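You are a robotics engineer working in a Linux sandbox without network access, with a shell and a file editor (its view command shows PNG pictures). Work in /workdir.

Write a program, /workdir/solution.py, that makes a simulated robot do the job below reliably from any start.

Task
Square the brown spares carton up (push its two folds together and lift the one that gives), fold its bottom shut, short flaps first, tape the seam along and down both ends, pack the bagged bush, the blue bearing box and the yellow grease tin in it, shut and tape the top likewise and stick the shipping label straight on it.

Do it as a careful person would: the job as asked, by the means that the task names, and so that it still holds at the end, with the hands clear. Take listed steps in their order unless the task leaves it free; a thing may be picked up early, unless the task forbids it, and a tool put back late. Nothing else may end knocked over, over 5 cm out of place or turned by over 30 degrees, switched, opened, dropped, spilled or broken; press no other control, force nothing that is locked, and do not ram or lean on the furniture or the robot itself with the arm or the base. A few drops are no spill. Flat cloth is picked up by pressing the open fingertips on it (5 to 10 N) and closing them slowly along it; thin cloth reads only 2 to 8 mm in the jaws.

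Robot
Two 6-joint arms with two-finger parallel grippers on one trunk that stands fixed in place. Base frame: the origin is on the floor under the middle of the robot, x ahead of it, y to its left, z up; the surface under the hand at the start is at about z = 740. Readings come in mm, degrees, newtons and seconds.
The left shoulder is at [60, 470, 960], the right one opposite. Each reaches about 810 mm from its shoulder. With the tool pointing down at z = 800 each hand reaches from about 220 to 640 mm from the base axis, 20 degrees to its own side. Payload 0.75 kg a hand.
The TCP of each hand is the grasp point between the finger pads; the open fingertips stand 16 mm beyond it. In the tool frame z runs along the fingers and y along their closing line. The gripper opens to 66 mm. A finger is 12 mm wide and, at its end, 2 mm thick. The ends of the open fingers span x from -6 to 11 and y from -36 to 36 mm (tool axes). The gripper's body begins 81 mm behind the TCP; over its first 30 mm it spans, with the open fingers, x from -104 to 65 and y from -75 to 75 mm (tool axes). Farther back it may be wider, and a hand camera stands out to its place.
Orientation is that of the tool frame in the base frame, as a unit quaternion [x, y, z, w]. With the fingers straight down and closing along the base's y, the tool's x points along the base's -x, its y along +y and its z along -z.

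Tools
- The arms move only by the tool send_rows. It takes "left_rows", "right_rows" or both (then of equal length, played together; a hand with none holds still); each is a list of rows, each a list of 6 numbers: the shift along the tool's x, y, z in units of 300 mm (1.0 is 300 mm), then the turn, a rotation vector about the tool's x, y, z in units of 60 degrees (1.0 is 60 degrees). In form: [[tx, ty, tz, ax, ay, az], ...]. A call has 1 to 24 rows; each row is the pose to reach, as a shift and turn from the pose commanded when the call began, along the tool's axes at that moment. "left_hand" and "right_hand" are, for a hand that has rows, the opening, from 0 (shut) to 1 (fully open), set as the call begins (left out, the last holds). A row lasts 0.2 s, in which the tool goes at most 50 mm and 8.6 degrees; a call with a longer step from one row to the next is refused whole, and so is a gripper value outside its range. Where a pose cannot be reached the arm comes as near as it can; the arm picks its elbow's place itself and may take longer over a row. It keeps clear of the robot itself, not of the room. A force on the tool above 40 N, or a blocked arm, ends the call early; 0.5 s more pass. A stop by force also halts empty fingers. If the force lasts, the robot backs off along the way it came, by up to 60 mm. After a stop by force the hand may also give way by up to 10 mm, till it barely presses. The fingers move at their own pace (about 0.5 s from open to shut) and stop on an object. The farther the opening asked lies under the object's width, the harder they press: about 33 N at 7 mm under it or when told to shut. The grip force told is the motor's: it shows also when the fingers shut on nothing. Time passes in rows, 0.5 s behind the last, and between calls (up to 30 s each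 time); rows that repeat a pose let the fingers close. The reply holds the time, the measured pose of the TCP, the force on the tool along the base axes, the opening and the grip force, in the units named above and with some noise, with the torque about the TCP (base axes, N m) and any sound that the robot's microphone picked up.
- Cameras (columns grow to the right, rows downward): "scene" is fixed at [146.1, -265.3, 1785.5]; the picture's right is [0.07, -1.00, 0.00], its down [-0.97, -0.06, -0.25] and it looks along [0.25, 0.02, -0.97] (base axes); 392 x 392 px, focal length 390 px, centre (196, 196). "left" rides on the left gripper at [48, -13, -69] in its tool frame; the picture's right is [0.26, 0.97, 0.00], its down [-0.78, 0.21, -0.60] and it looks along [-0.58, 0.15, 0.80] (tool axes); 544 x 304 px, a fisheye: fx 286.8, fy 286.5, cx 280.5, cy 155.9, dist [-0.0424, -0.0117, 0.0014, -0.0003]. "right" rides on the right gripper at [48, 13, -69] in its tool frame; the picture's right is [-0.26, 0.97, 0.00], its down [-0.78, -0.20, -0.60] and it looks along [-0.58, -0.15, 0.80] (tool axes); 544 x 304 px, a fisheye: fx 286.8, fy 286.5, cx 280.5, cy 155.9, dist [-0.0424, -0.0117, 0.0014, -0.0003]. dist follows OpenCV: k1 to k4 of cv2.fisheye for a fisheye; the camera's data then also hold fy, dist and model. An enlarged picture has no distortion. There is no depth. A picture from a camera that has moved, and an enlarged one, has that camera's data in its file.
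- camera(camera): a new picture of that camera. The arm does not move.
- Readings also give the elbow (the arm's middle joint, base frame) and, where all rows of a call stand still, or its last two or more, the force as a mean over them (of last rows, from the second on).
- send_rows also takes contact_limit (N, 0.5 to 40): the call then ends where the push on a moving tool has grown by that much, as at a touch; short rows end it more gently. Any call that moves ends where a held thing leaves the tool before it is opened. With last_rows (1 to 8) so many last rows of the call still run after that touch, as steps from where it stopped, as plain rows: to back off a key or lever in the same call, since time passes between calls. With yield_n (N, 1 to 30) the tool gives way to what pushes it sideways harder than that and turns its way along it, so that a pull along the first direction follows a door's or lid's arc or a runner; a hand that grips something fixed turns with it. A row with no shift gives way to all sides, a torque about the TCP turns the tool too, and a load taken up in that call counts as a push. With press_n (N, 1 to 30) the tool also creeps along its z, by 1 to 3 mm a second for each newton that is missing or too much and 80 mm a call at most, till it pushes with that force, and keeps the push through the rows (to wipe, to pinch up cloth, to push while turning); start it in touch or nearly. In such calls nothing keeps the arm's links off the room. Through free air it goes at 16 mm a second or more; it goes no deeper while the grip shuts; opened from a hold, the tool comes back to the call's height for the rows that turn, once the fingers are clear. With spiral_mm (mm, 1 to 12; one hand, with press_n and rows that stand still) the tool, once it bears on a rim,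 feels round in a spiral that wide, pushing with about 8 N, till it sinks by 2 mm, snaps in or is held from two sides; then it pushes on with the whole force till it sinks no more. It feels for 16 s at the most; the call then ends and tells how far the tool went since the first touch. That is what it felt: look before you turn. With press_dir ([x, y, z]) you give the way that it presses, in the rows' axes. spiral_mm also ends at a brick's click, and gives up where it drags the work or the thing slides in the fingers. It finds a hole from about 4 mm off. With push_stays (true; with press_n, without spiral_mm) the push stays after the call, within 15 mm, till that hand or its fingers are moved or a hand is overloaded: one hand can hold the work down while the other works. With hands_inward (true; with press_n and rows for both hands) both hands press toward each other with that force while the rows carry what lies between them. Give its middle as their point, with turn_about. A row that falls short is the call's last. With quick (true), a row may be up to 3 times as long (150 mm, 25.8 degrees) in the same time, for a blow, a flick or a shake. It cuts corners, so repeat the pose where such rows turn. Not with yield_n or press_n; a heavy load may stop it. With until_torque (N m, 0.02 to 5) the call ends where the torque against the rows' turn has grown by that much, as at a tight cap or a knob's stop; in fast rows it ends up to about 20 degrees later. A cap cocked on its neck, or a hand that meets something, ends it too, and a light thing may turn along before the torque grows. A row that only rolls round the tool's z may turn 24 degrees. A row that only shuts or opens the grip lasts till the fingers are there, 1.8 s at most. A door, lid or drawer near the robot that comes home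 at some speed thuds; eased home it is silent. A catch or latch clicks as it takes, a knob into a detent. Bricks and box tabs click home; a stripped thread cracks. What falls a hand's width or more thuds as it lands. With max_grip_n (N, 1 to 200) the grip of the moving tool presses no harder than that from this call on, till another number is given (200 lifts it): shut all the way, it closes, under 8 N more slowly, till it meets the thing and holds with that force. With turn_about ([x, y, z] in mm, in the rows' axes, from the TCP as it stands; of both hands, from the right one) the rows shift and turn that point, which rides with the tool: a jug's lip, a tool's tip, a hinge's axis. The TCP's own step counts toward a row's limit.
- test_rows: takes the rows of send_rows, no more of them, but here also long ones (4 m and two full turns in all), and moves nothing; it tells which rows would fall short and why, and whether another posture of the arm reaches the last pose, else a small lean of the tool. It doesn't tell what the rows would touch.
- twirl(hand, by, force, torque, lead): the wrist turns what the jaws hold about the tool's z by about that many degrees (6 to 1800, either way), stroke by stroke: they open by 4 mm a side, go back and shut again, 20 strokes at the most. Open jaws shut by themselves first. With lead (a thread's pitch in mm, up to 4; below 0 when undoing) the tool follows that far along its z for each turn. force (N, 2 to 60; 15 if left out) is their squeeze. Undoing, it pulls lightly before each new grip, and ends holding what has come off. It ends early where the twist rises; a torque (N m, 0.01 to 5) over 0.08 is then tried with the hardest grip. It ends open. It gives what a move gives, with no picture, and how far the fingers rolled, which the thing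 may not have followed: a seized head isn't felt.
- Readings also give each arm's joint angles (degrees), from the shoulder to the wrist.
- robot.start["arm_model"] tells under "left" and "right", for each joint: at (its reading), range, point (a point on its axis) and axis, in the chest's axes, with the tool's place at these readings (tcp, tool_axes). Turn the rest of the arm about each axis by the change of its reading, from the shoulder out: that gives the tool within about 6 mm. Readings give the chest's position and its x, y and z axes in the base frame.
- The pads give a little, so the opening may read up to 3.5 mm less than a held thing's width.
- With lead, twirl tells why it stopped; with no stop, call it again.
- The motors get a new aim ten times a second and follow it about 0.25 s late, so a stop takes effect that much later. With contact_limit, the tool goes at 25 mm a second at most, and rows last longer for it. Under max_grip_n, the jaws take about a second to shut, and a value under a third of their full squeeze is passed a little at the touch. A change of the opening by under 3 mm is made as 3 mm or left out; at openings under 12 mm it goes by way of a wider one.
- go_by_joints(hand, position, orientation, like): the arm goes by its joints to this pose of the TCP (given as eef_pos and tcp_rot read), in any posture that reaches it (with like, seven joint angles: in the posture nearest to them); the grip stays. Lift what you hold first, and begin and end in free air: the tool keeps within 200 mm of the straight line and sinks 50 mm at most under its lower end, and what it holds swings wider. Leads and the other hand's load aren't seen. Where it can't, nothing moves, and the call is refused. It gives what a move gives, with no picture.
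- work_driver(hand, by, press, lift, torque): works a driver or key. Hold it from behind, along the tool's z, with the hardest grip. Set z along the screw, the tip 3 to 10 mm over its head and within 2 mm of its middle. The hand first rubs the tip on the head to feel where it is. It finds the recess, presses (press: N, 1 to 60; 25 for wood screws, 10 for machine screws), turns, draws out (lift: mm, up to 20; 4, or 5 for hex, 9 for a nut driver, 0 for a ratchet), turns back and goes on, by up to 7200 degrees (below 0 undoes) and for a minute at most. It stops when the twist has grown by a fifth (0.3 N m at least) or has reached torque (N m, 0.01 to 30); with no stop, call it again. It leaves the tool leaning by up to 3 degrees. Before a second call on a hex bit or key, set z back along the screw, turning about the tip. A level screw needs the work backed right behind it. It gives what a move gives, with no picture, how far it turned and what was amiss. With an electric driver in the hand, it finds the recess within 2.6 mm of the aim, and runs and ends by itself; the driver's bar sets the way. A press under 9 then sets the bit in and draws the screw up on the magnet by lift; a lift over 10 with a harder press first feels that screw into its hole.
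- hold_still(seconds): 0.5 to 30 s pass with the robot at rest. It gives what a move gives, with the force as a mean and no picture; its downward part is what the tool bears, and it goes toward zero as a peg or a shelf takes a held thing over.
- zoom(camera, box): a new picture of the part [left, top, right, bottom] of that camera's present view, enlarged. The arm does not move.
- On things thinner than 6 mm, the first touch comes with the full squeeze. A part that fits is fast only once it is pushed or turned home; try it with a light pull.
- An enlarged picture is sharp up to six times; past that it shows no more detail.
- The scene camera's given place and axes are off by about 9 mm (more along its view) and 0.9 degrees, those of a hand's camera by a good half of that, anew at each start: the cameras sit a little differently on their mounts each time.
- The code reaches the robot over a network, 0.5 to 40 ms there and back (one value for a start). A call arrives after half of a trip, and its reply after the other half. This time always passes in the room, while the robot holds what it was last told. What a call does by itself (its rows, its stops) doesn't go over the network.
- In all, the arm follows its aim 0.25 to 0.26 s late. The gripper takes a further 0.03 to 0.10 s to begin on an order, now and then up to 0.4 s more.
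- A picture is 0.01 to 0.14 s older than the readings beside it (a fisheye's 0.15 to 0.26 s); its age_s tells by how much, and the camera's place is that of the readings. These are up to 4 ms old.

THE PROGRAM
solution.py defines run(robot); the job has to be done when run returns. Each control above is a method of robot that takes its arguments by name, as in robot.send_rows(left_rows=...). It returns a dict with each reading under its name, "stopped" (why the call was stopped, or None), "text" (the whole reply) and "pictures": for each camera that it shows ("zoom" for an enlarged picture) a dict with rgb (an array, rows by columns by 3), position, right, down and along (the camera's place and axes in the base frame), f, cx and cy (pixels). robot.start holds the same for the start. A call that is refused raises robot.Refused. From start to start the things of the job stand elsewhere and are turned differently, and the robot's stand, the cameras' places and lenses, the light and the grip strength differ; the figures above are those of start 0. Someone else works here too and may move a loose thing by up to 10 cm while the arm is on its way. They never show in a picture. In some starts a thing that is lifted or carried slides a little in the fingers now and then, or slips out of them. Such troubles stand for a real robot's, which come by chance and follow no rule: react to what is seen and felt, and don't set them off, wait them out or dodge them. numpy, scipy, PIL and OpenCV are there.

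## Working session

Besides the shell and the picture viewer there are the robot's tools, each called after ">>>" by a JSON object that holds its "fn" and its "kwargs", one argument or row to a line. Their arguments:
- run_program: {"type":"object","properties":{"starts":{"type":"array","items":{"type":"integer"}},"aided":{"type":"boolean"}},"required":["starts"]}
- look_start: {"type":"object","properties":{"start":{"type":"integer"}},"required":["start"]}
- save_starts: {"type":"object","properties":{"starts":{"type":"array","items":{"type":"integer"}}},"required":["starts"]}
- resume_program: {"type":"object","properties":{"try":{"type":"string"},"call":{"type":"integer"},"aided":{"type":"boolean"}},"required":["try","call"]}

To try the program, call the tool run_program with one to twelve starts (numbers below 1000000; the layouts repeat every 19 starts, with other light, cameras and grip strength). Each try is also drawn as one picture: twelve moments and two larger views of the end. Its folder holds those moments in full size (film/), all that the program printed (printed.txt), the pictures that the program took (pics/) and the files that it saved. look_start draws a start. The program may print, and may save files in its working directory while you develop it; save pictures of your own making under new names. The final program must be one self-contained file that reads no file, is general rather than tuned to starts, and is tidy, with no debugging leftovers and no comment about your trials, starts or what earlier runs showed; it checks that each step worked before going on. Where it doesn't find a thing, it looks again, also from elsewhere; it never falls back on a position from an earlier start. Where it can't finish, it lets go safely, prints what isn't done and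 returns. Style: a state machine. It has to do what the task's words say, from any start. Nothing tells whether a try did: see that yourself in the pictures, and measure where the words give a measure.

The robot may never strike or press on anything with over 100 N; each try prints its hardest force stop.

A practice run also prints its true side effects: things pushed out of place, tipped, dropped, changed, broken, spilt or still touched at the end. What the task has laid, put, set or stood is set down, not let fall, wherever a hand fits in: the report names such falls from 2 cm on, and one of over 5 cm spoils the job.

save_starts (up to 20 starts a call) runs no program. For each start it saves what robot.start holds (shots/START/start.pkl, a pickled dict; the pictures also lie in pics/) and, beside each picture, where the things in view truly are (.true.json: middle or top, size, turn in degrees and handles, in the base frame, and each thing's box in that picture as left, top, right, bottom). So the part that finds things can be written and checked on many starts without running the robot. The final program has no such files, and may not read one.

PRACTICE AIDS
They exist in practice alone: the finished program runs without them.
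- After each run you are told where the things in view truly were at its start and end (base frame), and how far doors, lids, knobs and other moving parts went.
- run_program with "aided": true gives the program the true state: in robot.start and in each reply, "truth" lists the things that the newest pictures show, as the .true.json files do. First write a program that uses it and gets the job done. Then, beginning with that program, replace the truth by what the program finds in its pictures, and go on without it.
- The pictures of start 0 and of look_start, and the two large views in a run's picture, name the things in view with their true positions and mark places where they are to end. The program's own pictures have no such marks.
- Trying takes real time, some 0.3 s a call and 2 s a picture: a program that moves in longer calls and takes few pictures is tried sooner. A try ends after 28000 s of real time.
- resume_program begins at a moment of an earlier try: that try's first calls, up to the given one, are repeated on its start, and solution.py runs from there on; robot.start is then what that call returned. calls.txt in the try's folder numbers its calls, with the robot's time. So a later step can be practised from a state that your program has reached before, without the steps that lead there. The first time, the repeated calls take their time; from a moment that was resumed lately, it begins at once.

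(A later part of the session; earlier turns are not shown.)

>>> {"fn": "run_program", "kwargs": {
  "starts": [243,231,232,233,235,236,239,241,242,244]
}}

```text
start 243: the program ran to its end; ended at 1125 s after 682 calls; force stops 0; side effects: none; picture: runs/110_start243/film.png
truly, at the start (base frame, mm): brown spares carton middle [320.0, -45.0, 742.0], turned -90.0 degrees; bagged bush middle [311.0, 337.0, 760.0], turned 94.0 degrees; brown spares carton inside top [275.0, -45.0, 828.0], turned -90.0 degrees; blue bearing box middle [373.0, 262.0, 751.0], turned -104.0 degrees; yellow grease tin middle [337.0, 143.0, 755.0], turned -172.0 degrees; shipping label middle [450.0, 180.0, 815.0], turned -90.0 degrees; brown spares carton left wall middle [320.0, -10.0, 749.0], turned to 2.0 degrees (shut 90.0, open 0.0); brown spares carton left top flap middle [410.0, -10.0, 749.0], turned to 0.0 degrees (shut 90.0, open 0.0); brown spares carton front top flap middle [414.0, -45.0, 742.0], turned to 0.0 degrees (shut 90.0, open 0.0); brown spares carton left bottom flap middle [230.0, -10.0, 749.0], turned to 0.0 degrees (shut 90.0, open 0.0); brown spares carton front bottom flap middle [226.0, -45.0, 742.0], turned to 0.0 degrees (shut 90.0, open 0.0); brown spares carton back wall middle [320.0, -215.0, 752.0], turned to 178.0 degrees (shut 90.0, open 0.0); brown spares carton back top flap middle [414.0, -215.0, 752.0], turned to 0.0 degrees (shut 90.0, open 0.0); brown spares carton back bottom flap middle [226.0, -215.0, 752.0], turned to 0.0 degrees (shut 90.0, open 0.0); label feeder middle [476.0, 180.0, 777.0], turned -90.0 degrees; carton leaflet middle [709.0, -150.0, 873.0], turned -90.0 degrees
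truly, at the end (base frame, mm): brown spares carton middle [436.0, -139.0, 792.0], turned -61.0 degrees; shipping label middle [322.0, -198.0, 845.0], turned -152.0 degrees; red tape gun middle [355.0, -464.0, 769.0], turned 10.0 degrees; label feeder middle [476.0, 180.0, 777.0], turned -90.0 degrees
truly, parts that move: brown spares carton left wall turns from 90 (shut) to 0 (open) degrees: 2 at the start, 2 to 135 on the way, 87.8 at the end; brown spares carton left top flap turns from 90 (shut) to 0 (open) degrees: 0 at the start, 0 to 172 on the way, 90.3 at the end; brown spares carton front top flap turns from 90 (shut) to 0 (open) degrees: 0 at the start, -1.7 to 90.3 on the way, 90.3 at the end; brown spares carton left bottom flap turns from 90 (shut) to 0 (open) degrees: 0 at the start, 0 to 172 on the way, 89.7 at the end; brown spares carton front bottom flap turns from 90 (shut) to 0 (open) degrees: 0 at the start, 0 to 90.3 on the way, 90 at the end; brown spares carton back wall turns from 90 (shut) to 0 (open) degrees: 178 at the start, 45 to 178 on the way, 92.2 at the end; brown spares carton back top flap turns from 90 (shut) to 0 (open) degrees: 0 at the start, -0.5 to 90.3 on the way, 89.9 at the end; brown spares carton back bottom flap turns from 90 (shut) to 0 (open) degrees: 0 at the start, 0 to 90.3 on the way, 90 at the end
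make_room: the jaws missed the yellow grease tin
Done.

start 231: the program ran to its end; ended at 1230 s after 770 calls; force stops 0; side effects: none; picture: runs/110_start231/film.png
truly, at the start (base frame, mm): brown spares carton middle [420.0, -95.0, 742.0], turned -90.0 degrees; bagged bush middle [327.0, 292.0, 760.0], turned -130.0 degrees; brown spares carton inside top [375.0, -95.0, 828.0], turned -90.0 degrees; blue bearing box middle [441.0, 125.0, 751.0], turned -31.0 degrees; yellow grease tin middle [447.0, 219.0, 755.0], turned 13.0 degrees; shipping label middle [550.0, 130.0, 815.0], turned -90.0 degrees; brown spares carton left bottom flap middle [330.0, -60.0, 749.0], turned to 0.0 degrees (shut 90.0, open 0.0); brown spares carton front bottom flap middle [326.0, -95.0, 742.0], turned to 0.0 degrees (shut 90.0, open 0.0); brown spares carton left wall middle [420.0, -60.0, 749.0], turned to 2.0 degrees (shut 90.0, open 0.0); brown spares carton back bottom flap middle [326.0, -265.0, 752.0], turned to 0.0 degrees (shut 90.0, open 0.0); brown spares carton back wall middle [420.0, -265.0, 752.0], turned to 178.0 degrees (shut 90.0, open 0.0); brown spares carton left top flap middle [510.0, -60.0, 749.0], turned to 0.0 degrees (shut 90.0, open 0.0); brown spares carton front top flap middle [514.0, -95.0, 742.0], turned to 0.0 degrees (shut 90.0, open 0.0); brown spares carton back top flap middle [514.0, -265.0, 752.0], turned to 0.0 degrees (shut 90.0, open 0.0); label feeder middle [576.0, 130.0, 777.0], turned -90.0 degrees
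truly, at the end (base frame, mm): brown spares carton middle [458.0, -142.0, 792.0], turned -60.0 degrees; shipping label middle [353.0, -201.0, 845.0], turned -151.0 degrees
truly, parts that move: brown spares carton left bottom flap turns from 90 (shut) to 0 (open) degrees: 0 at the start, 0 to 171.2 on the way, 89.7 at the end; brown spares carton front bottom flap turns from 90 (shut) to 0 (open) degrees: 0 at the start, 0 to 90.3 on the way, 90 at the end; brown spares carton left wall turns from 90 (shut) to 0 (open) degrees: 2 at the start, 2 to 135.1 on the way, 87.9 at the end; brown spares carton back bottom flap turns from 90 (shut) to 0 (open) degrees: 0 at the start, 0 to 90.3 on the way, 90 at the end; brown spares carton back wall turns from 90 (shut) to 0 (open) degrees: 178 at the start, 45 to 178 on the way, 92.1 at the end; brown spares carton left top flap turns from 90 (shut) to 0 (open) degrees: 0 at the start, 0 to 172 on the way, 90 at the end; brown spares carton front top flap turns from 90 (shut) to 0 (open) degrees: 0 at the start, -0.1 to 90.3 on the way, 90.3 at the end; brown spares carton back top flap turns from 90 (shut) to 0 (open) degrees: 0 at the start, 0 to 90.3 on the way, 89.8 at the end
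make_room: stopped in row 3 (right hand): the held thing left the tool; the commanded pose is now the measured one
pack: the jaws missed the bagged bush
tape: stopped in row 3 (right hand): the arm was blocked; the commanded pose is now the measured one
check_tape: the tape does not cover the seam and both ends
Done.

start 232: the program ran to its end; ended at 1114 s after 701 calls; force stops 0; side effects: none; picture: runs/110_start232/film.png
truly, at the start (base frame, mm): brown spares carton middle [344.0, -136.0, 742.0], turned -80.0 degrees; bagged bush middle [350.0, 161.0, 760.0], turned -141.0 degrees; brown spares carton inside top [300.0, -144.0, 828.0], turned -80.0 degrees; blue bearing box middle [393.0, 317.0, 751.0], turned -76.0 degrees; yellow grease tin middle [508.0, 260.0, 755.0], turned -148.0 degrees; shipping label middle [480.0, 119.0, 815.0], turned -104.0 degrees; brown spares carton left wall middle [338.0, -101.0, 749.0], turned to 2.0 degrees (shut 90.0, open 0.0); label feeder middle [505.0, 113.0, 777.0], turned -104.0 degrees; brown spares carton left bottom flap middle [250.0, -117.0, 749.0], turned to 0.0 degrees (shut 90.0, open 0.0); brown spares carton front bottom flap middle [252.0, -152.0, 742.0], turned to 0.0 degrees (shut 90.0, open 0.0); brown spares carton left top flap middle [427.0, -86.0, 749.0], turned to 0.0 degrees (shut 90.0, open 0.0); brown spares carton front top flap middle [437.0, -120.0, 742.0], turned to 0.0 degrees (shut 90.0, open 0.0); brown spares carton back wall middle [373.0, -304.0, 752.0], turned to 178.0 degrees (shut 90.0, open 0.0); brown spares carton back bottom flap middle [281.0, -319.0, 752.0], turned to 0.0 degrees (shut 90.0, open 0.0); brown spares carton back top flap middle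 [465.0, -288.0, 752.0], turned to 0.0 degrees (shut 90.0, open 0.0)
truly, at the end (base frame, mm): brown spares carton middle [477.0, -172.0, 793.0], turned -62.0 degrees; bagged bush middle [363.0, -210.0, 766.0], turned -44.0 degrees; brown spares carton inside top [401.0, -213.0, 748.0], turned -62.0 degrees; blue bearing box middle [432.0, -198.0, 756.0], turned 163.0 degrees; yellow grease tin middle [395.0, -265.0, 762.0], turned 22.0 degrees; shipping label middle [480.0, 119.0, 815.0], turned -104.0 degrees; cross divider middle [485.0, 668.0, 768.0], turned 0.0 degrees; cross divider middle [485.0, 716.0, 768.0], turned 0.0 degrees; divider stand middle [433.0, 740.0, 753.0], turned -90.0 degrees
truly, parts that move: brown spares carton left wall turns from 90 (shut) to 0 (open) degrees: 2 at the start, 2 to 135.1 on the way, 88.5 at the end; brown spares carton left bottom flap turns from 90 (shut) to 0 (open) degrees: 0 at the start, 0 to 171.9 on the way, 89.7 at the end; brown spares carton front bottom flap turns from 90 (shut) to 0 (open) degrees: 0 at the start, 0 to 90.3 on the way, 89.9 at the end; brown spares carton left top flap turns from 90 (shut) to 0 (open) degrees: 0 at the start, 0 to 2.2 on the way, 1.4 at the end; brown spares carton front top flap turns from 90 (shut) to 0 (open) degrees: 0 at the start, -13.5 to 3 on the way, -0.4 at the end; brown spares carton back wall turns from 90 (shut) to 0 (open) degrees: 178 at the start, 45 to 178 on the way, 91.5 at the end; brown spares carton back bottom flap turns from 90 (shut) to 0 (open) degrees: 0 at the start, 0 to 90.3 on the way, 89.9 at the end; brown spares carton back top flap turns from 90 (shut) to 0 (open) degrees: 0 at the start, -0.5 to 15 on the way, 4.1 at the end
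fold_longs: a long flap does not go down
take_gun: stopped in row 8 (right hand): the held thing left the tool; the commanded pose is now the measured one
pack: stopped (left hand): the held thing left the tool; the commanded pose is now the measured one
fold_shorts: stopped in row 5 (right hand): the arm was blocked (hand on something outside); the commanded pose is now the measured one
fold_shorts: stopped in row 5 (right hand): the arm was blocked (hand on something outside); the commanded pose is now the measured one
fold_shorts: stopped in row 5 (right hand): the arm was blocked (hand on something outside); the commanded pose is now the measured one
fold_shorts: stopped in row 5 (right hand): the arm was blocked (hand on something outside); the commanded pose is now the measured one
fold_shorts: stopped in row 5 (right hand): the arm was blocked (hand on something outside); the commanded pose is now the measured one
Not done: shut and tape its top; stick the label on

start 233: the program ran to its end; ended at 950 s after 575 calls; force stops 0; side effects: none; picture: runs/110_start233/film.png
truly, at the start (base frame, mm): brown spares carton middle [420.0, -195.0, 742.0], turned -90.0 degrees; bagged bush middle [473.0, 161.0, 760.0], turned -51.0 degrees; brown spares carton inside top [375.0, -195.0, 828.0], turned -90.0 degrees; blue bearing box middle [450.0, 46.0, 751.0], turned 78.0 degrees; yellow grease tin middle [334.0, 78.0, 755.0], turned 122.0 degrees; shipping label middle [550.0, 30.0, 815.0], turned -90.0 degrees; brown spares carton left bottom flap middle [330.0, -160.0, 749.0], turned to 0.0 degrees (shut 90.0, open 0.0); brown spares carton front bottom flap middle [326.0, -195.0, 742.0], turned to 0.0 degrees (shut 90.0, open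 0.0); brown spares carton left wall middle [420.0, -160.0, 749.0], turned to 2.0 degrees (shut 90.0, open 0.0); brown spares carton back bottom flap middle [326.0, -365.0, 752.0], turned to 0.0 degrees (shut 90.0, open 0.0); brown spares carton back wall middle [420.0, -365.0, 752.0], turned to 178.0 degrees (shut 90.0, open 0.0); label feeder middle [576.0, 30.0, 777.0], turned -90.0 degrees; brown spares carton left top flap middle [510.0, -160.0, 749.0], turned to 0.0 degrees (shut 90.0, open 0.0); brown spares carton front top flap middle [514.0, -195.0, 742.0], turned to 0.0 degrees (shut 90.0, open 0.0); brown spares carton back top flap middle [514.0, -365.0, 752.0], turned to 0.0 degrees (shut 90.0, open 0.0)
truly, at the end (base frame, mm): brown spares carton middle [461.0, -131.0, 792.0], turned -63.0 degrees; shipping label middle [355.0, -198.0, 845.0], turned -152.0 degrees; red tape gun middle [452.0, -618.0, 769.0], turned 8.0 degrees
truly, parts that move: brown spares carton left bottom flap turns from 90 (shut) to 0 (open) degrees: 0 at the start, 0 to 172 on the way, 89.7 at the end; brown spares carton front bottom flap turns from 90 (shut) to 0 (open) degrees: 0 at the start, -0.1 to 90.3 on the way, 90 at the end; brown spares carton left wall turns from 90 (shut) to 0 (open) degrees: 2 at the start, 2 to 135 on the way, 87.7 at the end; brown spares carton back bottom flap turns from 90 (shut) to 0 (open) degrees: 0 at the start, 0 to 90.3 on the way, 90 at the end; brown spares carton back wall turns from 90 (shut) to 0 (open) degrees: 178 at the start, 45 to 178 on the way, 92.3 at the end; brown spares carton left top flap turns from 90 (shut) to 0 (open) degrees: 0 at the start, 0 to 172 on the way, 91 at the end; brown spares carton front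 top flap turns from 90 (shut) to 0 (open) degrees: 0 at the start, -0.4 to 90.3 on the way, 90.2 at the end; brown spares carton back top flap turns from 90 (shut) to 0 (open) degrees: 0 at the start, 0 to 90.3 on the way, 89.9 at the end
Done.

start 235: the program ran to its end; ended at 1160 s after 742 calls; force stops 0; side effects: none; picture: runs/110_start235/film.png
truly, at the start (base frame, mm): brown spares carton middle [420.0, -145.0, 742.0], turned -90.0 degrees; bagged bush middle [479.0, 24.0, 760.0], turned 2.0 degrees; brown spares carton inside top [375.0, -145.0, 828.0], turned -90.0 degrees; blue bearing box middle [333.0, 129.0, 751.0], turned 61.0 degrees; yellow grease tin middle [444.0, 146.0, 755.0], turned 51.0 degrees; shipping label middle [550.0, 80.0, 815.0], turned -90.0 degrees; brown spares carton left bottom flap middle [330.0, -110.0, 749.0], turned to 0.0 degrees (shut 90.0, open 0.0); brown spares carton front bottom flap middle [326.0, -145.0, 742.0], turned to 0.0 degrees (shut 90.0, open 0.0); label feeder middle [576.0, 80.0, 777.0], turned -90.0 degrees; brown spares carton left wall middle [420.0, -110.0, 749.0], turned to 2.0 degrees (shut 90.0, open 0.0); brown spares carton back bottom flap middle [326.0, -315.0, 752.0], turned to 0.0 degrees (shut 90.0, open 0.0); brown spares carton left top flap middle [510.0, -110.0, 749.0], turned to 0.0 degrees (shut 90.0, open 0.0); brown spares carton right bottom flap middle [330.0, -350.0, 745.0], turned to -0.0 degrees (shut 90.0, open 0.0); brown spares carton back wall middle [420.0, -315.0, 752.0], turned to 178.0 degrees (shut 90.0, open 0.0); brown spares carton front top flap middle [514.0, -145.0, 742.0], turned to 0.0 degrees (shut 90.0, open 0.0); brown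 spares carton right wall middle [420.0, -350.0, 745.0], turned to 2.0 degrees (shut 90.0, open 0.0)
truly, at the end (base frame, mm): brown spares carton middle [461.0, -138.0, 792.0], turned -63.0 degrees; shipping label middle [346.0, -197.0, 845.0], turned -153.0 degrees; green tote tag middle [320.0, 655.0, 783.0], turned -90.0 degrees; cross divider middle [485.0, 618.0, 768.0], turned 0.0 degrees; cross divider middle [485.0, 666.0, 768.0], turned 0.0 degrees; divider stand middle [433.0, 690.0, 753.0], turned -90.0 degrees; cross divider middle [485.0, 714.0, 768.0], turned 0.0 degrees; red tape gun middle [461.0, -591.0, 769.0], turned 17.0 degrees
truly, parts that move: brown spares carton left bottom flap turns from 90 (shut) to 0 (open) degrees: 0 at the start, 0 to 172 on the way, 89.7 at the end; brown spares carton front bottom flap turns from 90 (shut) to 0 (open) degrees: 0 at the start, 0 to 90.3 on the way, 90 at the end; brown spares carton left wall turns from 90 (shut) to 0 (open) degrees: 2 at the start, 2 to 135 on the way, 88 at the end; brown spares carton back bottom flap turns from 90 (shut) to 0 (open) degrees: 0 at the start, 0 to 90.3 on the way, 90 at the end; brown spares carton left top flap turns from 90 (shut) to 0 (open) degrees: 0 at the start, 0 to 172 on the way, 90 at the end; brown spares carton right bottom flap turns from 90 (shut) to 0 (open) degrees: -0 at the start, -0 to 172 on the way, 89.7 at the end; brown spares carton back wall turns from 90 (shut) to 0 (open) degrees: 178 at the start, 45 to 178 on the way, 92 at the end; brown spares carton front top flap turns from 90 (shut) to 0 (open) degrees: 0 at the start, 0 to 90.3 on the way, 90.3 at the end
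take_gun: stopped in row 13 (right hand): the held thing left the tool; the commanded pose is now the measured one
take_gun: stopped in row 16 (right hand): the held thing left the tool; the commanded pose is now the measured one
Done.

start 236: the program ran to its end; ended at 1019 s after 629 calls; force stops 0; side effects: none; picture: runs/110_start236/film.png
truly, at the start (base frame, mm): brown spares carton middle [355.0, -274.0, 742.0], turned -77.0 degrees; bagged bush middle [329.0, 3.0, 760.0], turned -66.0 degrees; brown spares carton inside top [311.0, -284.0, 828.0], turned -77.0 degrees; blue bearing box middle [396.0, -95.0, 751.0], turned 105.0 degrees; yellow grease tin middle [284.0, 150.0, 755.0], turned -85.0 degrees; shipping label middle [486.0, 5.0, 815.0], turned -97.0 degrees; brown spares carton back wall middle [392.0, -440.0, 752.0], turned to 178.0 degrees (shut 90.0, open 0.0); label feeder middle [512.0, 1.0, 777.0], turned -97.0 degrees; brown spares carton back bottom flap middle [300.0, -460.0, 752.0], turned to 0.0 degrees (shut 90.0, open 0.0); brown spares carton back top flap middle [483.0, -419.0, 752.0], turned to 0.0 degrees (shut 90.0, open 0.0); brown spares carton left wall middle [347.0, -240.0, 749.0], turned to 2.0 degrees (shut 90.0, open 0.0); brown spares carton left bottom flap middle [259.0, -259.0, 749.0], turned to 0.0 degrees (shut 90.0, open 0.0); brown spares carton left top flap middle [435.0, -220.0, 749.0], turned to 0.0 degrees (shut 90.0, open 0.0); red tape gun middle [445.0, -677.0, 769.0], turned 24.0 degrees; brown spares carton front bottom flap middle [263.0, -294.0, 742.0], turned to 0.0 degrees (shut 90.0, open 0.0); brown spares carton front top flap middle [446.0, -253.0, 742.0],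 turned to 0.0 degrees (shut 90.0, open 0.0)
truly, at the end (base frame, mm): brown spares carton middle [432.0, -144.0, 792.0], turned -64.0 degrees; shipping label middle [393.0, -177.0, 845.0], turned -151.0 degrees; red tape gun middle [446.0, -679.0, 769.0], turned 23.0 degrees
truly, parts that move: brown spares carton back wall turns from 90 (shut) to 0 (open) degrees: 178 at the start, 45 to 178 on the way, 92 at the end; brown spares carton back bottom flap turns from 90 (shut) to 0 (open) degrees: 0 at the start, -1.5 to 90.3 on the way, 90 at the end; brown spares carton back top flap turns from 90 (shut) to 0 (open) degrees: 0 at the start, 0 to 90.3 on the way, 89.8 at the end; brown spares carton left wall turns from 90 (shut) to 0 (open) degrees: 2 at the start, 2 to 135.1 on the way, 88 at the end; brown spares carton left bottom flap turns from 90 (shut) to 0 (open) degrees: 0 at the start, 0 to 172 on the way, 89.7 at the end; brown spares carton left top flap turns from 90 (shut) to 0 (open) degrees: 0 at the start, 0 to 172 on the way, 90.6 at the end; brown spares carton front bottom flap turns from 90 (shut) to 0 (open) degrees: 0 at the start, -1.4 to 90.3 on the way, 90 at the end; brown spares carton front top flap turns from 90 (shut) to 0 (open) degrees: 0 at the start, -0.1 to 90.3 on the way, 90.3 at the end
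pack: the jaws missed the bagged bush
Done.

start 239: the program ran to its end; ended at 954 s after 585 calls; force stops 0; side effects: none; picture: runs/110_start239/film.png
truly, at the start (base frame, mm): bagged bush middle [462.0, 65.0, 760.0], turned 175.0 degrees; brown spares carton inside top [408.0, -195.0, 828.0], turned -89.0 degrees; blue bearing box middle [306.0, 42.0, 751.0], turned -150.0 degrees; yellow grease tin middle [328.0, 161.0, 755.0], turned -43.0 degrees; shipping label middle [588.0, 9.0, 815.0], turned -71.0 degrees; brown spares carton left bottom flap middle [362.0, -161.0, 749.0], turned to 0.0 degrees (shut 90.0, open 0.0); brown spares carton front bottom flap middle [359.0, -196.0, 742.0], turned to 0.0 degrees (shut 90.0, open 0.0); brown spares carton left wall middle [452.0, -159.0, 749.0], turned to 2.0 degrees (shut 90.0, open 0.0); brown spares carton back bottom flap middle [362.0, -366.0, 752.0], turned to 0.0 degrees (shut 90.0, open 0.0); brown spares carton back wall middle [456.0, -364.0, 752.0], turned to 178.0 degrees (shut 90.0, open 0.0); brown spares carton left top flap middle [542.0, -157.0, 749.0], turned to 0.0 degrees (shut 90.0, open 0.0); brown spares carton front top flap middle [547.0, -192.0, 742.0], turned to 0.0 degrees (shut 90.0, open 0.0); brown spares carton back top flap middle [550.0, -362.0, 752.0], turned to 0.0 degrees (shut 90.0, open 0.0); label feeder middle [612.0, 17.0, 777.0], turned -71.0 degrees
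truly, at the end (base frame, mm): brown spares carton middle [438.0, -151.0, 792.0], turned -60.0 degrees; shipping label middle [402.0, -184.0, 845.0], turned -150.0 degrees
truly, parts that move: brown spares carton left bottom flap turns from 90 (shut) to 0 (open) degrees: 0 at the start, 0 to 172 on the way, 89.7 at the end; brown spares carton front bottom flap turns from 90 (shut) to 0 (open) degrees: 0 at the start, 0 to 90.3 on the way, 90 at the end; brown spares carton left wall turns from 90 (shut) to 0 (open) degrees: 2 at the start, 2 to 135.1 on the way, 87.7 at the end; brown spares carton back bottom flap turns from 90 (shut) to 0 (open) degrees: 0 at the start, -0.4 to 90.3 on the way, 90 at the end; brown spares carton back wall turns from 90 (shut) to 0 (open) degrees: 178 at the start, 45 to 178 on the way, 92.3 at the end; brown spares carton left top flap turns from 90 (shut) to 0 (open) degrees: 0 at the start, 0 to 172 on the way, 90 at the end; brown spares carton front top flap turns from 90 (shut) to 0 (open) degrees: 0 at the start, -0.1 to 90.3 on the way, 90.2 at the end; brown spares carton back top flap turns from 90 (shut) to 0 (open) degrees: 0 at the start, -0.1 to 90.3 on the way, 89.7 at the end
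Done.

start 241: the program ran to its end; ended at 923 s after 567 calls; force stops 0; side effects: none; picture: runs/110_start241/film.png
truly, at the start (base frame, mm): brown spares carton middle [370.0, -145.0, 742.0], turned -90.0 degrees; bagged bush middle [369.0, 117.0, 760.0], turned 138.0 degrees; brown spares carton inside top [325.0, -145.0, 828.0], turned -90.0 degrees; blue bearing box middle [284.0, 238.0, 751.0], turned -159.0 degrees; yellow grease tin middle [261.0, 49.0, 755.0], turned -103.0 degrees; shipping label middle [500.0, 80.0, 815.0], turned -90.0 degrees; brown spares carton left wall middle [370.0, -110.0, 749.0], turned to 2.0 degrees (shut 90.0, open 0.0); brown spares carton left bottom flap middle [280.0, -110.0, 749.0], turned to 0.0 degrees (shut 90.0, open 0.0); brown spares carton front bottom flap middle [276.0, -145.0, 742.0], turned to 0.0 degrees (shut 90.0, open 0.0); brown spares carton left top flap middle [460.0, -110.0, 749.0], turned to 0.0 degrees (shut 90.0, open 0.0); brown spares carton front top flap middle [464.0, -145.0, 742.0], turned to 0.0 degrees (shut 90.0, open 0.0); brown spares carton back wall middle [370.0, -315.0, 752.0], turned to 178.0 degrees (shut 90.0, open 0.0); brown spares carton back bottom flap middle [276.0, -315.0, 752.0], turned to 0.0 degrees (shut 90.0, open 0.0); label feeder middle [526.0, 80.0, 777.0], turned -90.0 degrees; brown spares carton back top flap middle [464.0, -315.0, 752.0], turned to 0.0 degrees (shut 90.0, open 0.0)
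truly, at the end (base frame, mm): brown spares carton middle [436.0, -142.0, 792.0], turned -64.0 degrees; shipping label middle [328.0, -204.0, 845.0], turned -153.0 degrees; red tape gun middle [402.0, -567.0, 769.0], turned 10.0 degrees
truly, parts that move: brown spares carton left wall turns from 90 (shut) to 0 (open) degrees: 2 at the start, 2 to 135.1 on the way, 88 at the end; brown spares carton left bottom flap turns from 90 (shut) to 0 (open) degrees: 0 at the start, 0 to 172 on the way, 89.7 at the end; brown spares carton front bottom flap turns from 90 (shut) to 0 (open) degrees: 0 at the start, 0 to 90.3 on the way, 90 at the end; brown spares carton left top flap turns from 90 (shut) to 0 (open) degrees: 0 at the start, 0 to 172 on the way, 90.5 at the end; brown spares carton front top flap turns from 90 (shut) to 0 (open) degrees: 0 at the start, -0.3 to 90.3 on the way, 90.2 at the end; brown spares carton back wall turns from 90 (shut) to 0 (open) degrees: 178 at the start, 45 to 178 on the way, 92 at the end; brown spares carton back bottom flap turns from 90 (shut) to 0 (open) degrees: 0 at the start, 0 to 90.3 on the way, 90 at the end; brown spares carton back top flap turns from 90 (shut) to 0 (open) degrees: 0 at the start, 0 to 90.3 on the way, 89.9 at the end
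Done.

start 242: the program ran to its end; ended at 1189 s after 724 calls; force stops 0; side effects: none; picture: runs/110_start242/film.png
truly, at the start (base frame, mm): bagged bush middle [594.0, -177.0, 760.0], turned 57.0 degrees; brown spares carton inside top [358.0, -231.0, 828.0], turned -99.0 degrees; blue bearing box middle [340.0, -8.0, 751.0], turned 168.0 degrees; yellow grease tin middle [468.0, 214.0, 755.0], turned 127.0 degrees; shipping label middle [540.0, 14.0, 815.0], turned -103.0 degrees; brown spares carton front bottom flap middle [309.0, -224.0, 742.0], turned to 0.0 degrees (shut 90.0, open 0.0); brown spares carton back bottom flap middle [283.0, -392.0, 752.0], turned to 0.0 degrees (shut 90.0, open 0.0); brown spares carton left bottom flap middle [318.0, -190.0, 749.0], turned to 0.0 degrees (shut 90.0, open 0.0); brown spares carton back wall middle [376.0, -406.0, 752.0], turned to 178.0 degrees (shut 90.0, open 0.0); brown spares carton left wall middle [407.0, -203.0, 749.0], turned to 2.0 degrees (shut 90.0, open 0.0); brown spares carton front top flap middle [495.0, -252.0, 742.0], turned to 0.0 degrees (shut 90.0, open 0.0); brown spares carton left top flap middle [496.0, -217.0, 749.0], turned to 0.0 degrees (shut 90.0, open 0.0); brown spares carton back top flap middle [469.0, -420.0, 752.0], turned to 0.0 degrees (shut 90.0, open 0.0); label feeder middle [565.0, 8.0, 777.0], turned -103.0 degrees; red tape gun middle [463.0, -631.0, 769.0], turned 19.0 degrees
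truly, at the end (base frame, mm): brown spares carton middle [465.0, -142.0, 792.0], turned -61.0 degrees; shipping label middle [355.0, -203.0, 845.0], turned -152.0 degrees; red tape gun middle [470.0, -629.0, 769.0], turned 17.0 degrees
truly, parts that move: brown spares carton front bottom flap turns from 90 (shut) to 0 (open) degrees: 0 at the start, 0 to 90.3 on the way, 90 at the end; brown spares carton back bottom flap turns from 90 (shut) to 0 (open) degrees: 0 at the start, 0 to 90.3 on the way, 90 at the end; brown spares carton left bottom flap turns from 90 (shut) to 0 (open) degrees: 0 at the start, 0 to 172 on the way, 89.7 at the end; brown spares carton back wall turns from 90 (shut) to 0 (open) degrees: 178 at the start, 45 to 178 on the way, 92.1 at the end; brown spares carton left wall turns from 90 (shut) to 0 (open) degrees: 2 at the start, 2 to 135.1 on the way, 87.9 at the end; brown spares carton front top flap turns from 90 (shut) to 0 (open) degrees: 0 at the start, -0.2 to 90.3 on the way, 90.3 at the end; brown spares carton left top flap turns from 90 (shut) to 0 (open) degrees: 0 at the start, 0 to 172 on the way, 90 at the end; brown spares carton back top flap turns from 90 (shut) to 0 (open) degrees: 0 at the start, -0.1 to 90.3 on the way, 89.8 at the end
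tape: the tape gun has slid in the jaws
tape: stopped in row 8 (right hand): the held thing left the tool; the commanded pose is now the measured one
check_tape: the tape does not cover the seam and both ends
Done.

start 244: the program ran to its end; ended at 419 s after 299 calls; force stops 0; side effects: none; picture: runs/110_start244/film.png
truly, at the start (base frame, mm): brown spares carton middle [390.0, -258.0, 742.0], turned -87.0 degrees; bagged bush middle [390.0, -87.0, 760.0], turned 17.0 degrees; brown spares carton inside top [346.0, -260.0, 828.0], turned -87.0 degrees; blue bearing box middle [437.0, 65.0, 751.0], turned 22.0 degrees; yellow grease tin middle [299.0, -51.0, 755.0], turned 149.0 degrees; shipping label middle [589.0, -56.0, 815.0], turned -99.0 degrees; brown spares carton left bottom flap middle [299.0, -227.0, 749.0], turned to 0.0 degrees (shut 90.0, open 0.0); brown spares carton left wall middle [389.0, -223.0, 749.0], turned to 2.0 degrees (shut 90.0, open 0.0); brown spares carton back wall middle [399.0, -427.0, 752.0], turned to 178.0 degrees (shut 90.0, open 0.0); brown spares carton front bottom flap middle [297.0, -263.0, 742.0], turned to 0.0 degrees (shut 90.0, open 0.0); brown spares carton back bottom flap middle [306.0, -432.0, 752.0], turned to 0.0 degrees (shut 90.0, open 0.0); brown spares carton front top flap middle [484.0, -253.0, 742.0], turned to 0.0 degrees (shut 90.0, open 0.0); brown spares carton left top flap middle [478.0, -218.0, 749.0], turned to 0.0 degrees (shut 90.0, open 0.0); brown spares carton back top flap middle [493.0, -422.0, 752.0], turned to 0.0 degrees (shut 90.0, open 0.0); brown spares carton right wall middle [401.0, -463.0, 745.0], turned to 2.0 degrees (shut 90.0, open 0.0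); brown spares carton right bottom flap middle [312.0, -467.0, 745.0], turned to -0.0 degrees (shut 90.0, open 0.0)
truly, at the end (base frame, mm): brown spares carton middle [390.0, -258.0, 742.0], turned -87.0 degrees; bagged bush middle [390.0, -87.0, 760.0], turned 17.0 degrees; brown spares carton inside top [346.0, -260.0, 828.0], turned -87.0 degrees; blue bearing box middle [437.0, 65.0, 751.0], turned 22.0 degrees; yellow grease tin middle [299.0, -51.0, 755.0], turned 149.0 degrees; shipping label middle [589.0, -56.0, 815.0], turned -99.0 degrees; green tote tag middle [320.0, 555.0, 783.0], turned -90.0 degrees; cross divider middle [485.0, 518.0, 768.0], turned 0.0 degrees; cross divider middle [485.0, 566.0, 768.0], turned 0.0 degrees; divider stand middle [433.0, 590.0, 753.0], turned -90.0 degrees; cross divider middle [485.0, 614.0, 768.0], turned 0.0 degrees; brown spares carton right bottom flap middle [312.0, -467.0, 745.0], turned to -0.0 degrees (shut 90.0, open 0.0); red tape gun middle [460.0, -621.0, 769.0], turned 30.0 degrees; brown spares carton back bottom flap middle [306.0, -432.0, 752.0], turned to 0.0 degrees (shut 90.0, open 0.0)
truly, parts that move: brown spares carton left bottom flap turns from 90 (shut) to 0 (open) degrees: 0 at the start, 0 to 0 on the way, 0 at the end; brown spares carton left wall turns from 90 (shut) to 0 (open) degrees: 2 at the start, 2 to 2 on the way, 2 at the end; brown spares carton back wall turns from 90 (shut) to 0 (open) degrees: 178 at the start, 178 to 178 on the way, 178 at the end; brown spares carton front bottom flap turns from 90 (shut) to 0 (open) degrees: 0 at the start, 0 to 0 on the way, 0 at the end; brown spares carton back bottom flap turns from 90 (shut) to 0 (open) degrees: 0 at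 the start, 0 to 0 on the way, 0 at the end; brown spares carton front top flap turns from 90 (shut) to 0 (open) degrees: 0 at the start, 0 to 0 on the way, 0 at the end; brown spares carton left top flap turns from 90 (shut) to 0 (open) degrees: 0 at the start, 0 to 0 on the way, 0 at the end; brown spares carton back top flap turns from 90 (shut) to 0 (open) degrees: 0 at the start, 0 to 0 on the way, 0 at the end
survey: the tape gun is not to be seen
survey: the tape gun is not to be seen
survey: the tape gun is not to be seen
survey: the tape gun is not to be seen
survey: the tape gun is not to be seen
Not done: square the carton; shut and tape its bottom; pack the bagged bush; pack the blue bearing box; pack the yellow grease tin; shut and tape its top; stick the label on
```

```bash
cd /workdir; grep -n "the tape gun is not\|'tape gun'" solution.py; grep -n "    def seek" -A24 solution.py; grep -n "    def locate_gun" -A22 solution.py; grep -n "^def spot_red" -A14 solution.py; grep -n "^def find_gun" -A26 solution.py; grep -n "^COLOURS" -A14 solution.py; grep -n "^def tint" -A12 solution.py; grep -n "    def survey" -A40 solution.py; ls runs/110_start244/pics/*.png | sed 's/.*\///' | sort -n | head -50 | tr '\n' ' '
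```

```text
2211:                point = self.seek('tape gun', lambda view: spot_red(view, self.table), hands=['right'])
2219:        raise Trouble('the tape gun is not to be made out')
2166:    def seek(self, what, find, near=None, size=400, hands=HANDS):
2167-        """What find() makes out in the first picture that shows it."""
2168-        for view in self.views(near, size, hands):
2169-            found = find(view)
2170-            if found is not None:
2171-                return found
2172-        raise Trouble(f'the {what} is not to be seen')
2173-
2174-    def locate_flat(self):
2175-        self.park()
2176-        self.place = self.seek('flat carton', flat_carton)
2177-        self.place = self.seek('flat carton', flat_carton, lying(*self.place, FLAT)[:3, 3], 620)
2178-
2179-    def locate_tube(self, angles):
2180-        self.park()
2181-        found = self.seek('carton', lambda view: find_tube(view, self.place, angles), lying(*self.place, 60)[:3, 3], 620)
2182-        self.place, self.angle = found[:3], found[3]
2183-
2184-    def locate_carton(self, hands=HANDS):
2185-        self.park(hands)
2186-        self.stance, self.folds, self.tipped = self.seek('carton', lambda view: find_stance(view, self.stance, *self.posture),
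2187-                                                         self.stance[:3, 3] + Z * self.top * 0.7, 520, hands)
2188-
2189-    def locate_item(self, name):
2190-        def find(view):
2206:    def locate_gun(self):
2207-        """Find the gun, and look at it from close above until it lies in the picture's middle; twice if it seems to have fallen."""
2208-        point, last = None if self.gun is None else apply(self.gun, GUN_MIDDLE), None
2209-        for attempt in range(5):
2210-            if point is None:
2211-                point = self.seek('tape gun', lambda view: spot_red(view, self.table), hands=['right'])
2212-            view = look_from(self.rig, 'right', point, FROM_ABOVE[attempt % 3:], 350, self.blocks() + self.carton(), WIDE_SIGHT)
2213-            self.gun, aim = find_gun(view, self.table), point
2214-            point = spot_red(view, self.table) if self.gun is None else apply(self.gun, GUN_MIDDLE)
2215-            if self.gun is not None:
2216-                if norm((point - aim)[:2]) < 60 and (lies_flat(self.gun) or last is not None and abs(last[2, 2] - self.gun[2, 2]) < 0.5):
2217-                    return
2218-                last = self.gun
2219-        raise Trouble('the tape gun is not to be made out')
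2220-
2221-    # ------------------------------------------------------------ moving things
2222-
2223-    def free_spots(self, name, sweep):
2224-        """Places on the table for a thing, clear of the sweep and of all else; first those which both hands reach best."""
2225-        blocks, spots = [TRUNK, *self.blocks(name), *self.carton()], []
2226-        for spot in grid(level(380, 100), 320, 400, 20).reshape(-1, 3):
2227-            room = min(gap(np.r_[spot + 20 * Z, 36][None], blocks), gap(sweep, [item_block(name, shift(*spot))]) - 10)
2228-            if room > 15 and inside(self.table, spot) > 36 and norm(spot - self.items[name][:3, 3]) > 25:
1023:def spot_red(view, table):
1024-    """The middle of what is red on the table, as the tape gun is; None if nothing is."""
1025-    points = grid(shift(z=GUN_LEVEL + 15) @ ROOM[0], *ROOM[1:], 6)
1026-    parts = [points[part] for part in patches(opened((view.at(points, 'red') > 0.5) & (inside(table, points) > 0), 2)) if part.sum() > 20]
1027-    return np.vstack([part for part in parts if norm(part.mean(0) - parts[0].mean(0)) < 200]).mean(0) if parts else None
1028-
1029-
1030-def lies_flat(gun):
1031-    return gun[2, 2] > 0.9
1032-
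1033-
1034-def find_gun(view, table):
1035-    """The gun's pose, in the rest that fits its colours and their outlines best; None if none fits."""
1036-    marks = V(*[GUN_HANDLE + x * X for x in range(-56, 57, 16)], *[V(cos(a), sin(a), 0) * 44 for a in range(30, 151, 30)])
1037-    red, roll = view.outline(['red'], ['mat', 'tape', 'yellow'], 200), view.outline(['tape'], ['mat'], 50)
1034:def find_gun(view, table):
1035-    """The gun's pose, in the rest that fits its colours and their outlines best; None if none fits."""
1036-    marks = V(*[GUN_HANDLE + x * X for x in range(-56, 57, 16)], *[V(cos(a), sin(a), 0) * 44 for a in range(30, 151, 30)])
1037-    red, roll = view.outline(['red'], ['mat', 'tape', 'yellow'], 200), view.outline(['tape'], ['mat'], 50)
1038-
1039-    def misses(pose):
1040-        return np.r_[view.misses(red, pose, GUN_RED[apply(inv(pose), view.pose[:3, 3])[2] > 0]), view.misses(roll, pose, GUN_ROLL)]
1041-
1042-    best = 1.35, None
1043-    for rest in GUN_RESTS:
1044-        handle = apply(rest, GUN_HANDLE)
1045-        seat, spots = shift(*-handle[:2]) @ rest, grid(shift(z=TABLE) @ ROOM[0], *ROOM[1:], 6).reshape(-1, 3)
1046-        spots = spots[(view.at(spots + handle[2] * Z, 'red') > 0.5) & (inside(table, spots) > -120)]
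1047-        if len(spots) > 10:
1048-            points = spots[:, None, None] + V(*(apply(turn(z=yaw) @ seat, marks) for yaw in range(0, 360, 5)))
1049-            score = np.dstack([view.at(points[:, :, :8], 'red'), view.at(points[:, :, 8:], 'tape', 'yellow', 'red')]).mean(2)
1050-            spot, yaw = np.unravel_index(score.argmax(), score.shape)
1051-            start = level(*spots[spot], 5 * yaw)
1052-            change, _, share = robust_fit(lambda v: misses(start @ level(*v[:2], 0, v[2]) @ seat) - v[3], (10, 10, 6, 0.7))
1053-            merit = score.max() + share + 0.1 * lies_flat(rest)
1054-            if merit > best[0]:
1055-                best = merit, start @ level(*change[:2], 0, change[2]) @ seat
1056-    return best[1]
1057-
1058-
1059-def gun_in_hand(view, tool, grip):
1060-    """The hand's pose on the gun, from the hub, the handle's front and the roll that its camera shows; None if they are not near."""
416:COLOURS = {'mat': (-0.16, 0.13, -0.2, 0.16, 0.25), 'card': (0.4, 0.78, -0.4, 0.0, 0.3), 'tape': (0.56, 0.98, -1.9, -0.4, 0.25),
417-           'red': (1.0, 3, -0.4, 0.5, 0.1), 'yellow': (0.2, 0.56, -4, -0.35, 1.0), 'blue': (-1.5, 0.2, 0.42, 2, 0.2),
418-           'pale': (0.16, 0.45, 0.04, 0.33, 0.8), 'white': (0.16, 0.45, 0.0, 0.33, 1.2)}
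419-
420-
421-class View:
422-    """A picture with its camera."""
423-
424-    def __init__(self, data, balance=1.0):
425-        self.rgb, self.balance = data['rgb'], balance
426-        self.pose = shift(*data['position'])
427-        self.pose[:3, :3] = Rotation.from_matrix(np.column_stack([data[k] for k in ('right', 'down', 'along')])).as_matrix()
428-        self.f = V(data['f'], data.get('fy', data['f']))
429-        self.centre = V(data['cx'], data['cy'])
430-        self.dist = data.get('dist')
407:def tint(rgb):
408-    """Factors for red, green and blue that make the green mat in this picture grey."""
409-    image = cv2.blur(rgb.astype(np.float32), (3, 3)).reshape(-1, 3) + 2
410-    red, _, blue = np.log(image / image[:, 1:2]).T
411-    mat = (red < -0.17) & (red > -0.55) & (blue < -0.05) & (blue > -0.45) & (image[:, 1] > 45)
412-    return np.exp(-V(np.median(red[mat]), 0, np.median(blue[mat]))) if mat.sum() > 500 else V(1.38, 1, 1.23)
413-
414-
415-# least and most red, least and most blue (as logs of their ratio to green), least brightness; all against the mat
416-COLOURS = {'mat': (-0.16, 0.13, -0.2, 0.16, 0.25), 'card': (0.4, 0.78, -0.4, 0.0, 0.3), 'tape': (0.56, 0.98, -1.9, -0.4, 0.25),
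417-           'red': (1.0, 3, -0.4, 0.5, 0.1), 'yellow': (0.2, 0.56, -4, -0.35, 1.0), 'blue': (-1.5, 0.2, 0.42, 2, 0.2),
418-           'pale': (0.16, 0.45, 0.04, 0.33, 0.8), 'white': (0.16, 0.45, 0.0, 0.33, 1.2)}
419-
2342:    def survey(self):
2343-        self.park()
2344-        views = [self.rig.see(camera) for camera in ('scene', *HANDS)]
2345-        self.table = find_table(views)
2346-        self.locate_label()
2347-        self.leaflet = leaflet_blocks(find_leaflet(views[0], self.label))
2348-        self.locate_flat()
2349-        if not self.calibrated:
2350-            return self.calibrate
2351-        self.gun = find_gun(views[2], self.table)
2352-        self.locate_gun()
2353-        self.gun_home = self.gun
2354-        for name in ITEMS:
2355-            self.locate_item(name)
2356-        return self.make_room
2357-
2358-    def calibrate(self):
2359-        calibrate(self.rig, self.place, self.blocks())
2360-        self.calibrated = True
2361-        return self.survey
2362-
2363-    def make_room(self):
2364-        """Move the gun, the things to pack and the flat carton until there is room to open the carton."""
2365-        self.locate_flat()
2366-        self.work = plan_stance(self.rig, self.table, self.blocks(*ITEMS))
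2367-        loose = [(50, gun_blocks(self.gun))] + [(12, [item_block(*item)]) for item in self.items.items()]
2368-        goal, self.slide = plan_squaring(self.rig, self.place, self.table, self.blocks('gun', *ITEMS), loose)
2369-        sweep = np.vstack([squaring_sweep(goal, self.slide), drag_sweep(self.place, goal), work_room(self.work)])
2370-        if gap(squaring_sweep(goal, self.slide), gun_blocks(self.gun)) < ELBOW_ROOM or not self.plan_taping(self.gun, self.work):
2371-            self.locate_gun()
2372-            return self.set_gun_handy(self.work, sweep, self.make_room)
2373-        for name, pose in self.items.items():
2374-            in_the_way = gap(sweep, [item_block(name, pose)]) < ELBOW_ROOM
2375-            if in_the_way or self.walled_in(name):
2376-                self.locate_item(name)
2377-                if self.set_aside(name, sweep, True) or self.set_aside(name, sweep, False):
2378-                    return self.make_room
2379-                expect(not in_the_way, f'the {name} cannot be moved')
2380-        if np.array_equal(goal, self.place):
2381-            return self.square
2382-        before, goal = self.place, drag_flat(self.rig, self.place, goal, self.blocks())
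000_left.png 000_right.png 000_scene.png 003_scene.png 004_left.png 005_right.png 006_scene.png 007_zoom.png 008_scene.png 009_zoom.png 010_zoom.png 014_left.png 017_left.png 021_left.png 024_left.png 028_left.png 033_left.png 037_left.png 043_right.png 047_right.png 050_right.png 054_right.png 057_right.png 061_right.png 064_right.png 067_zoom.png 070_scene.png 071_left.png 072_right.png 073_scene.png 076_left.png 079_zoom.png 080_scene.png 081_zoom.png 082_scene.png 087_right.png 093_right.png 100_right.png 107_right.png 113_right.png 118_right.png 124_right.png 128_scene.png 129_left.png 130_right.png 131_scene.png 134_left.png 136_zoom.png 137_scene.png 138_zoom.png 
```

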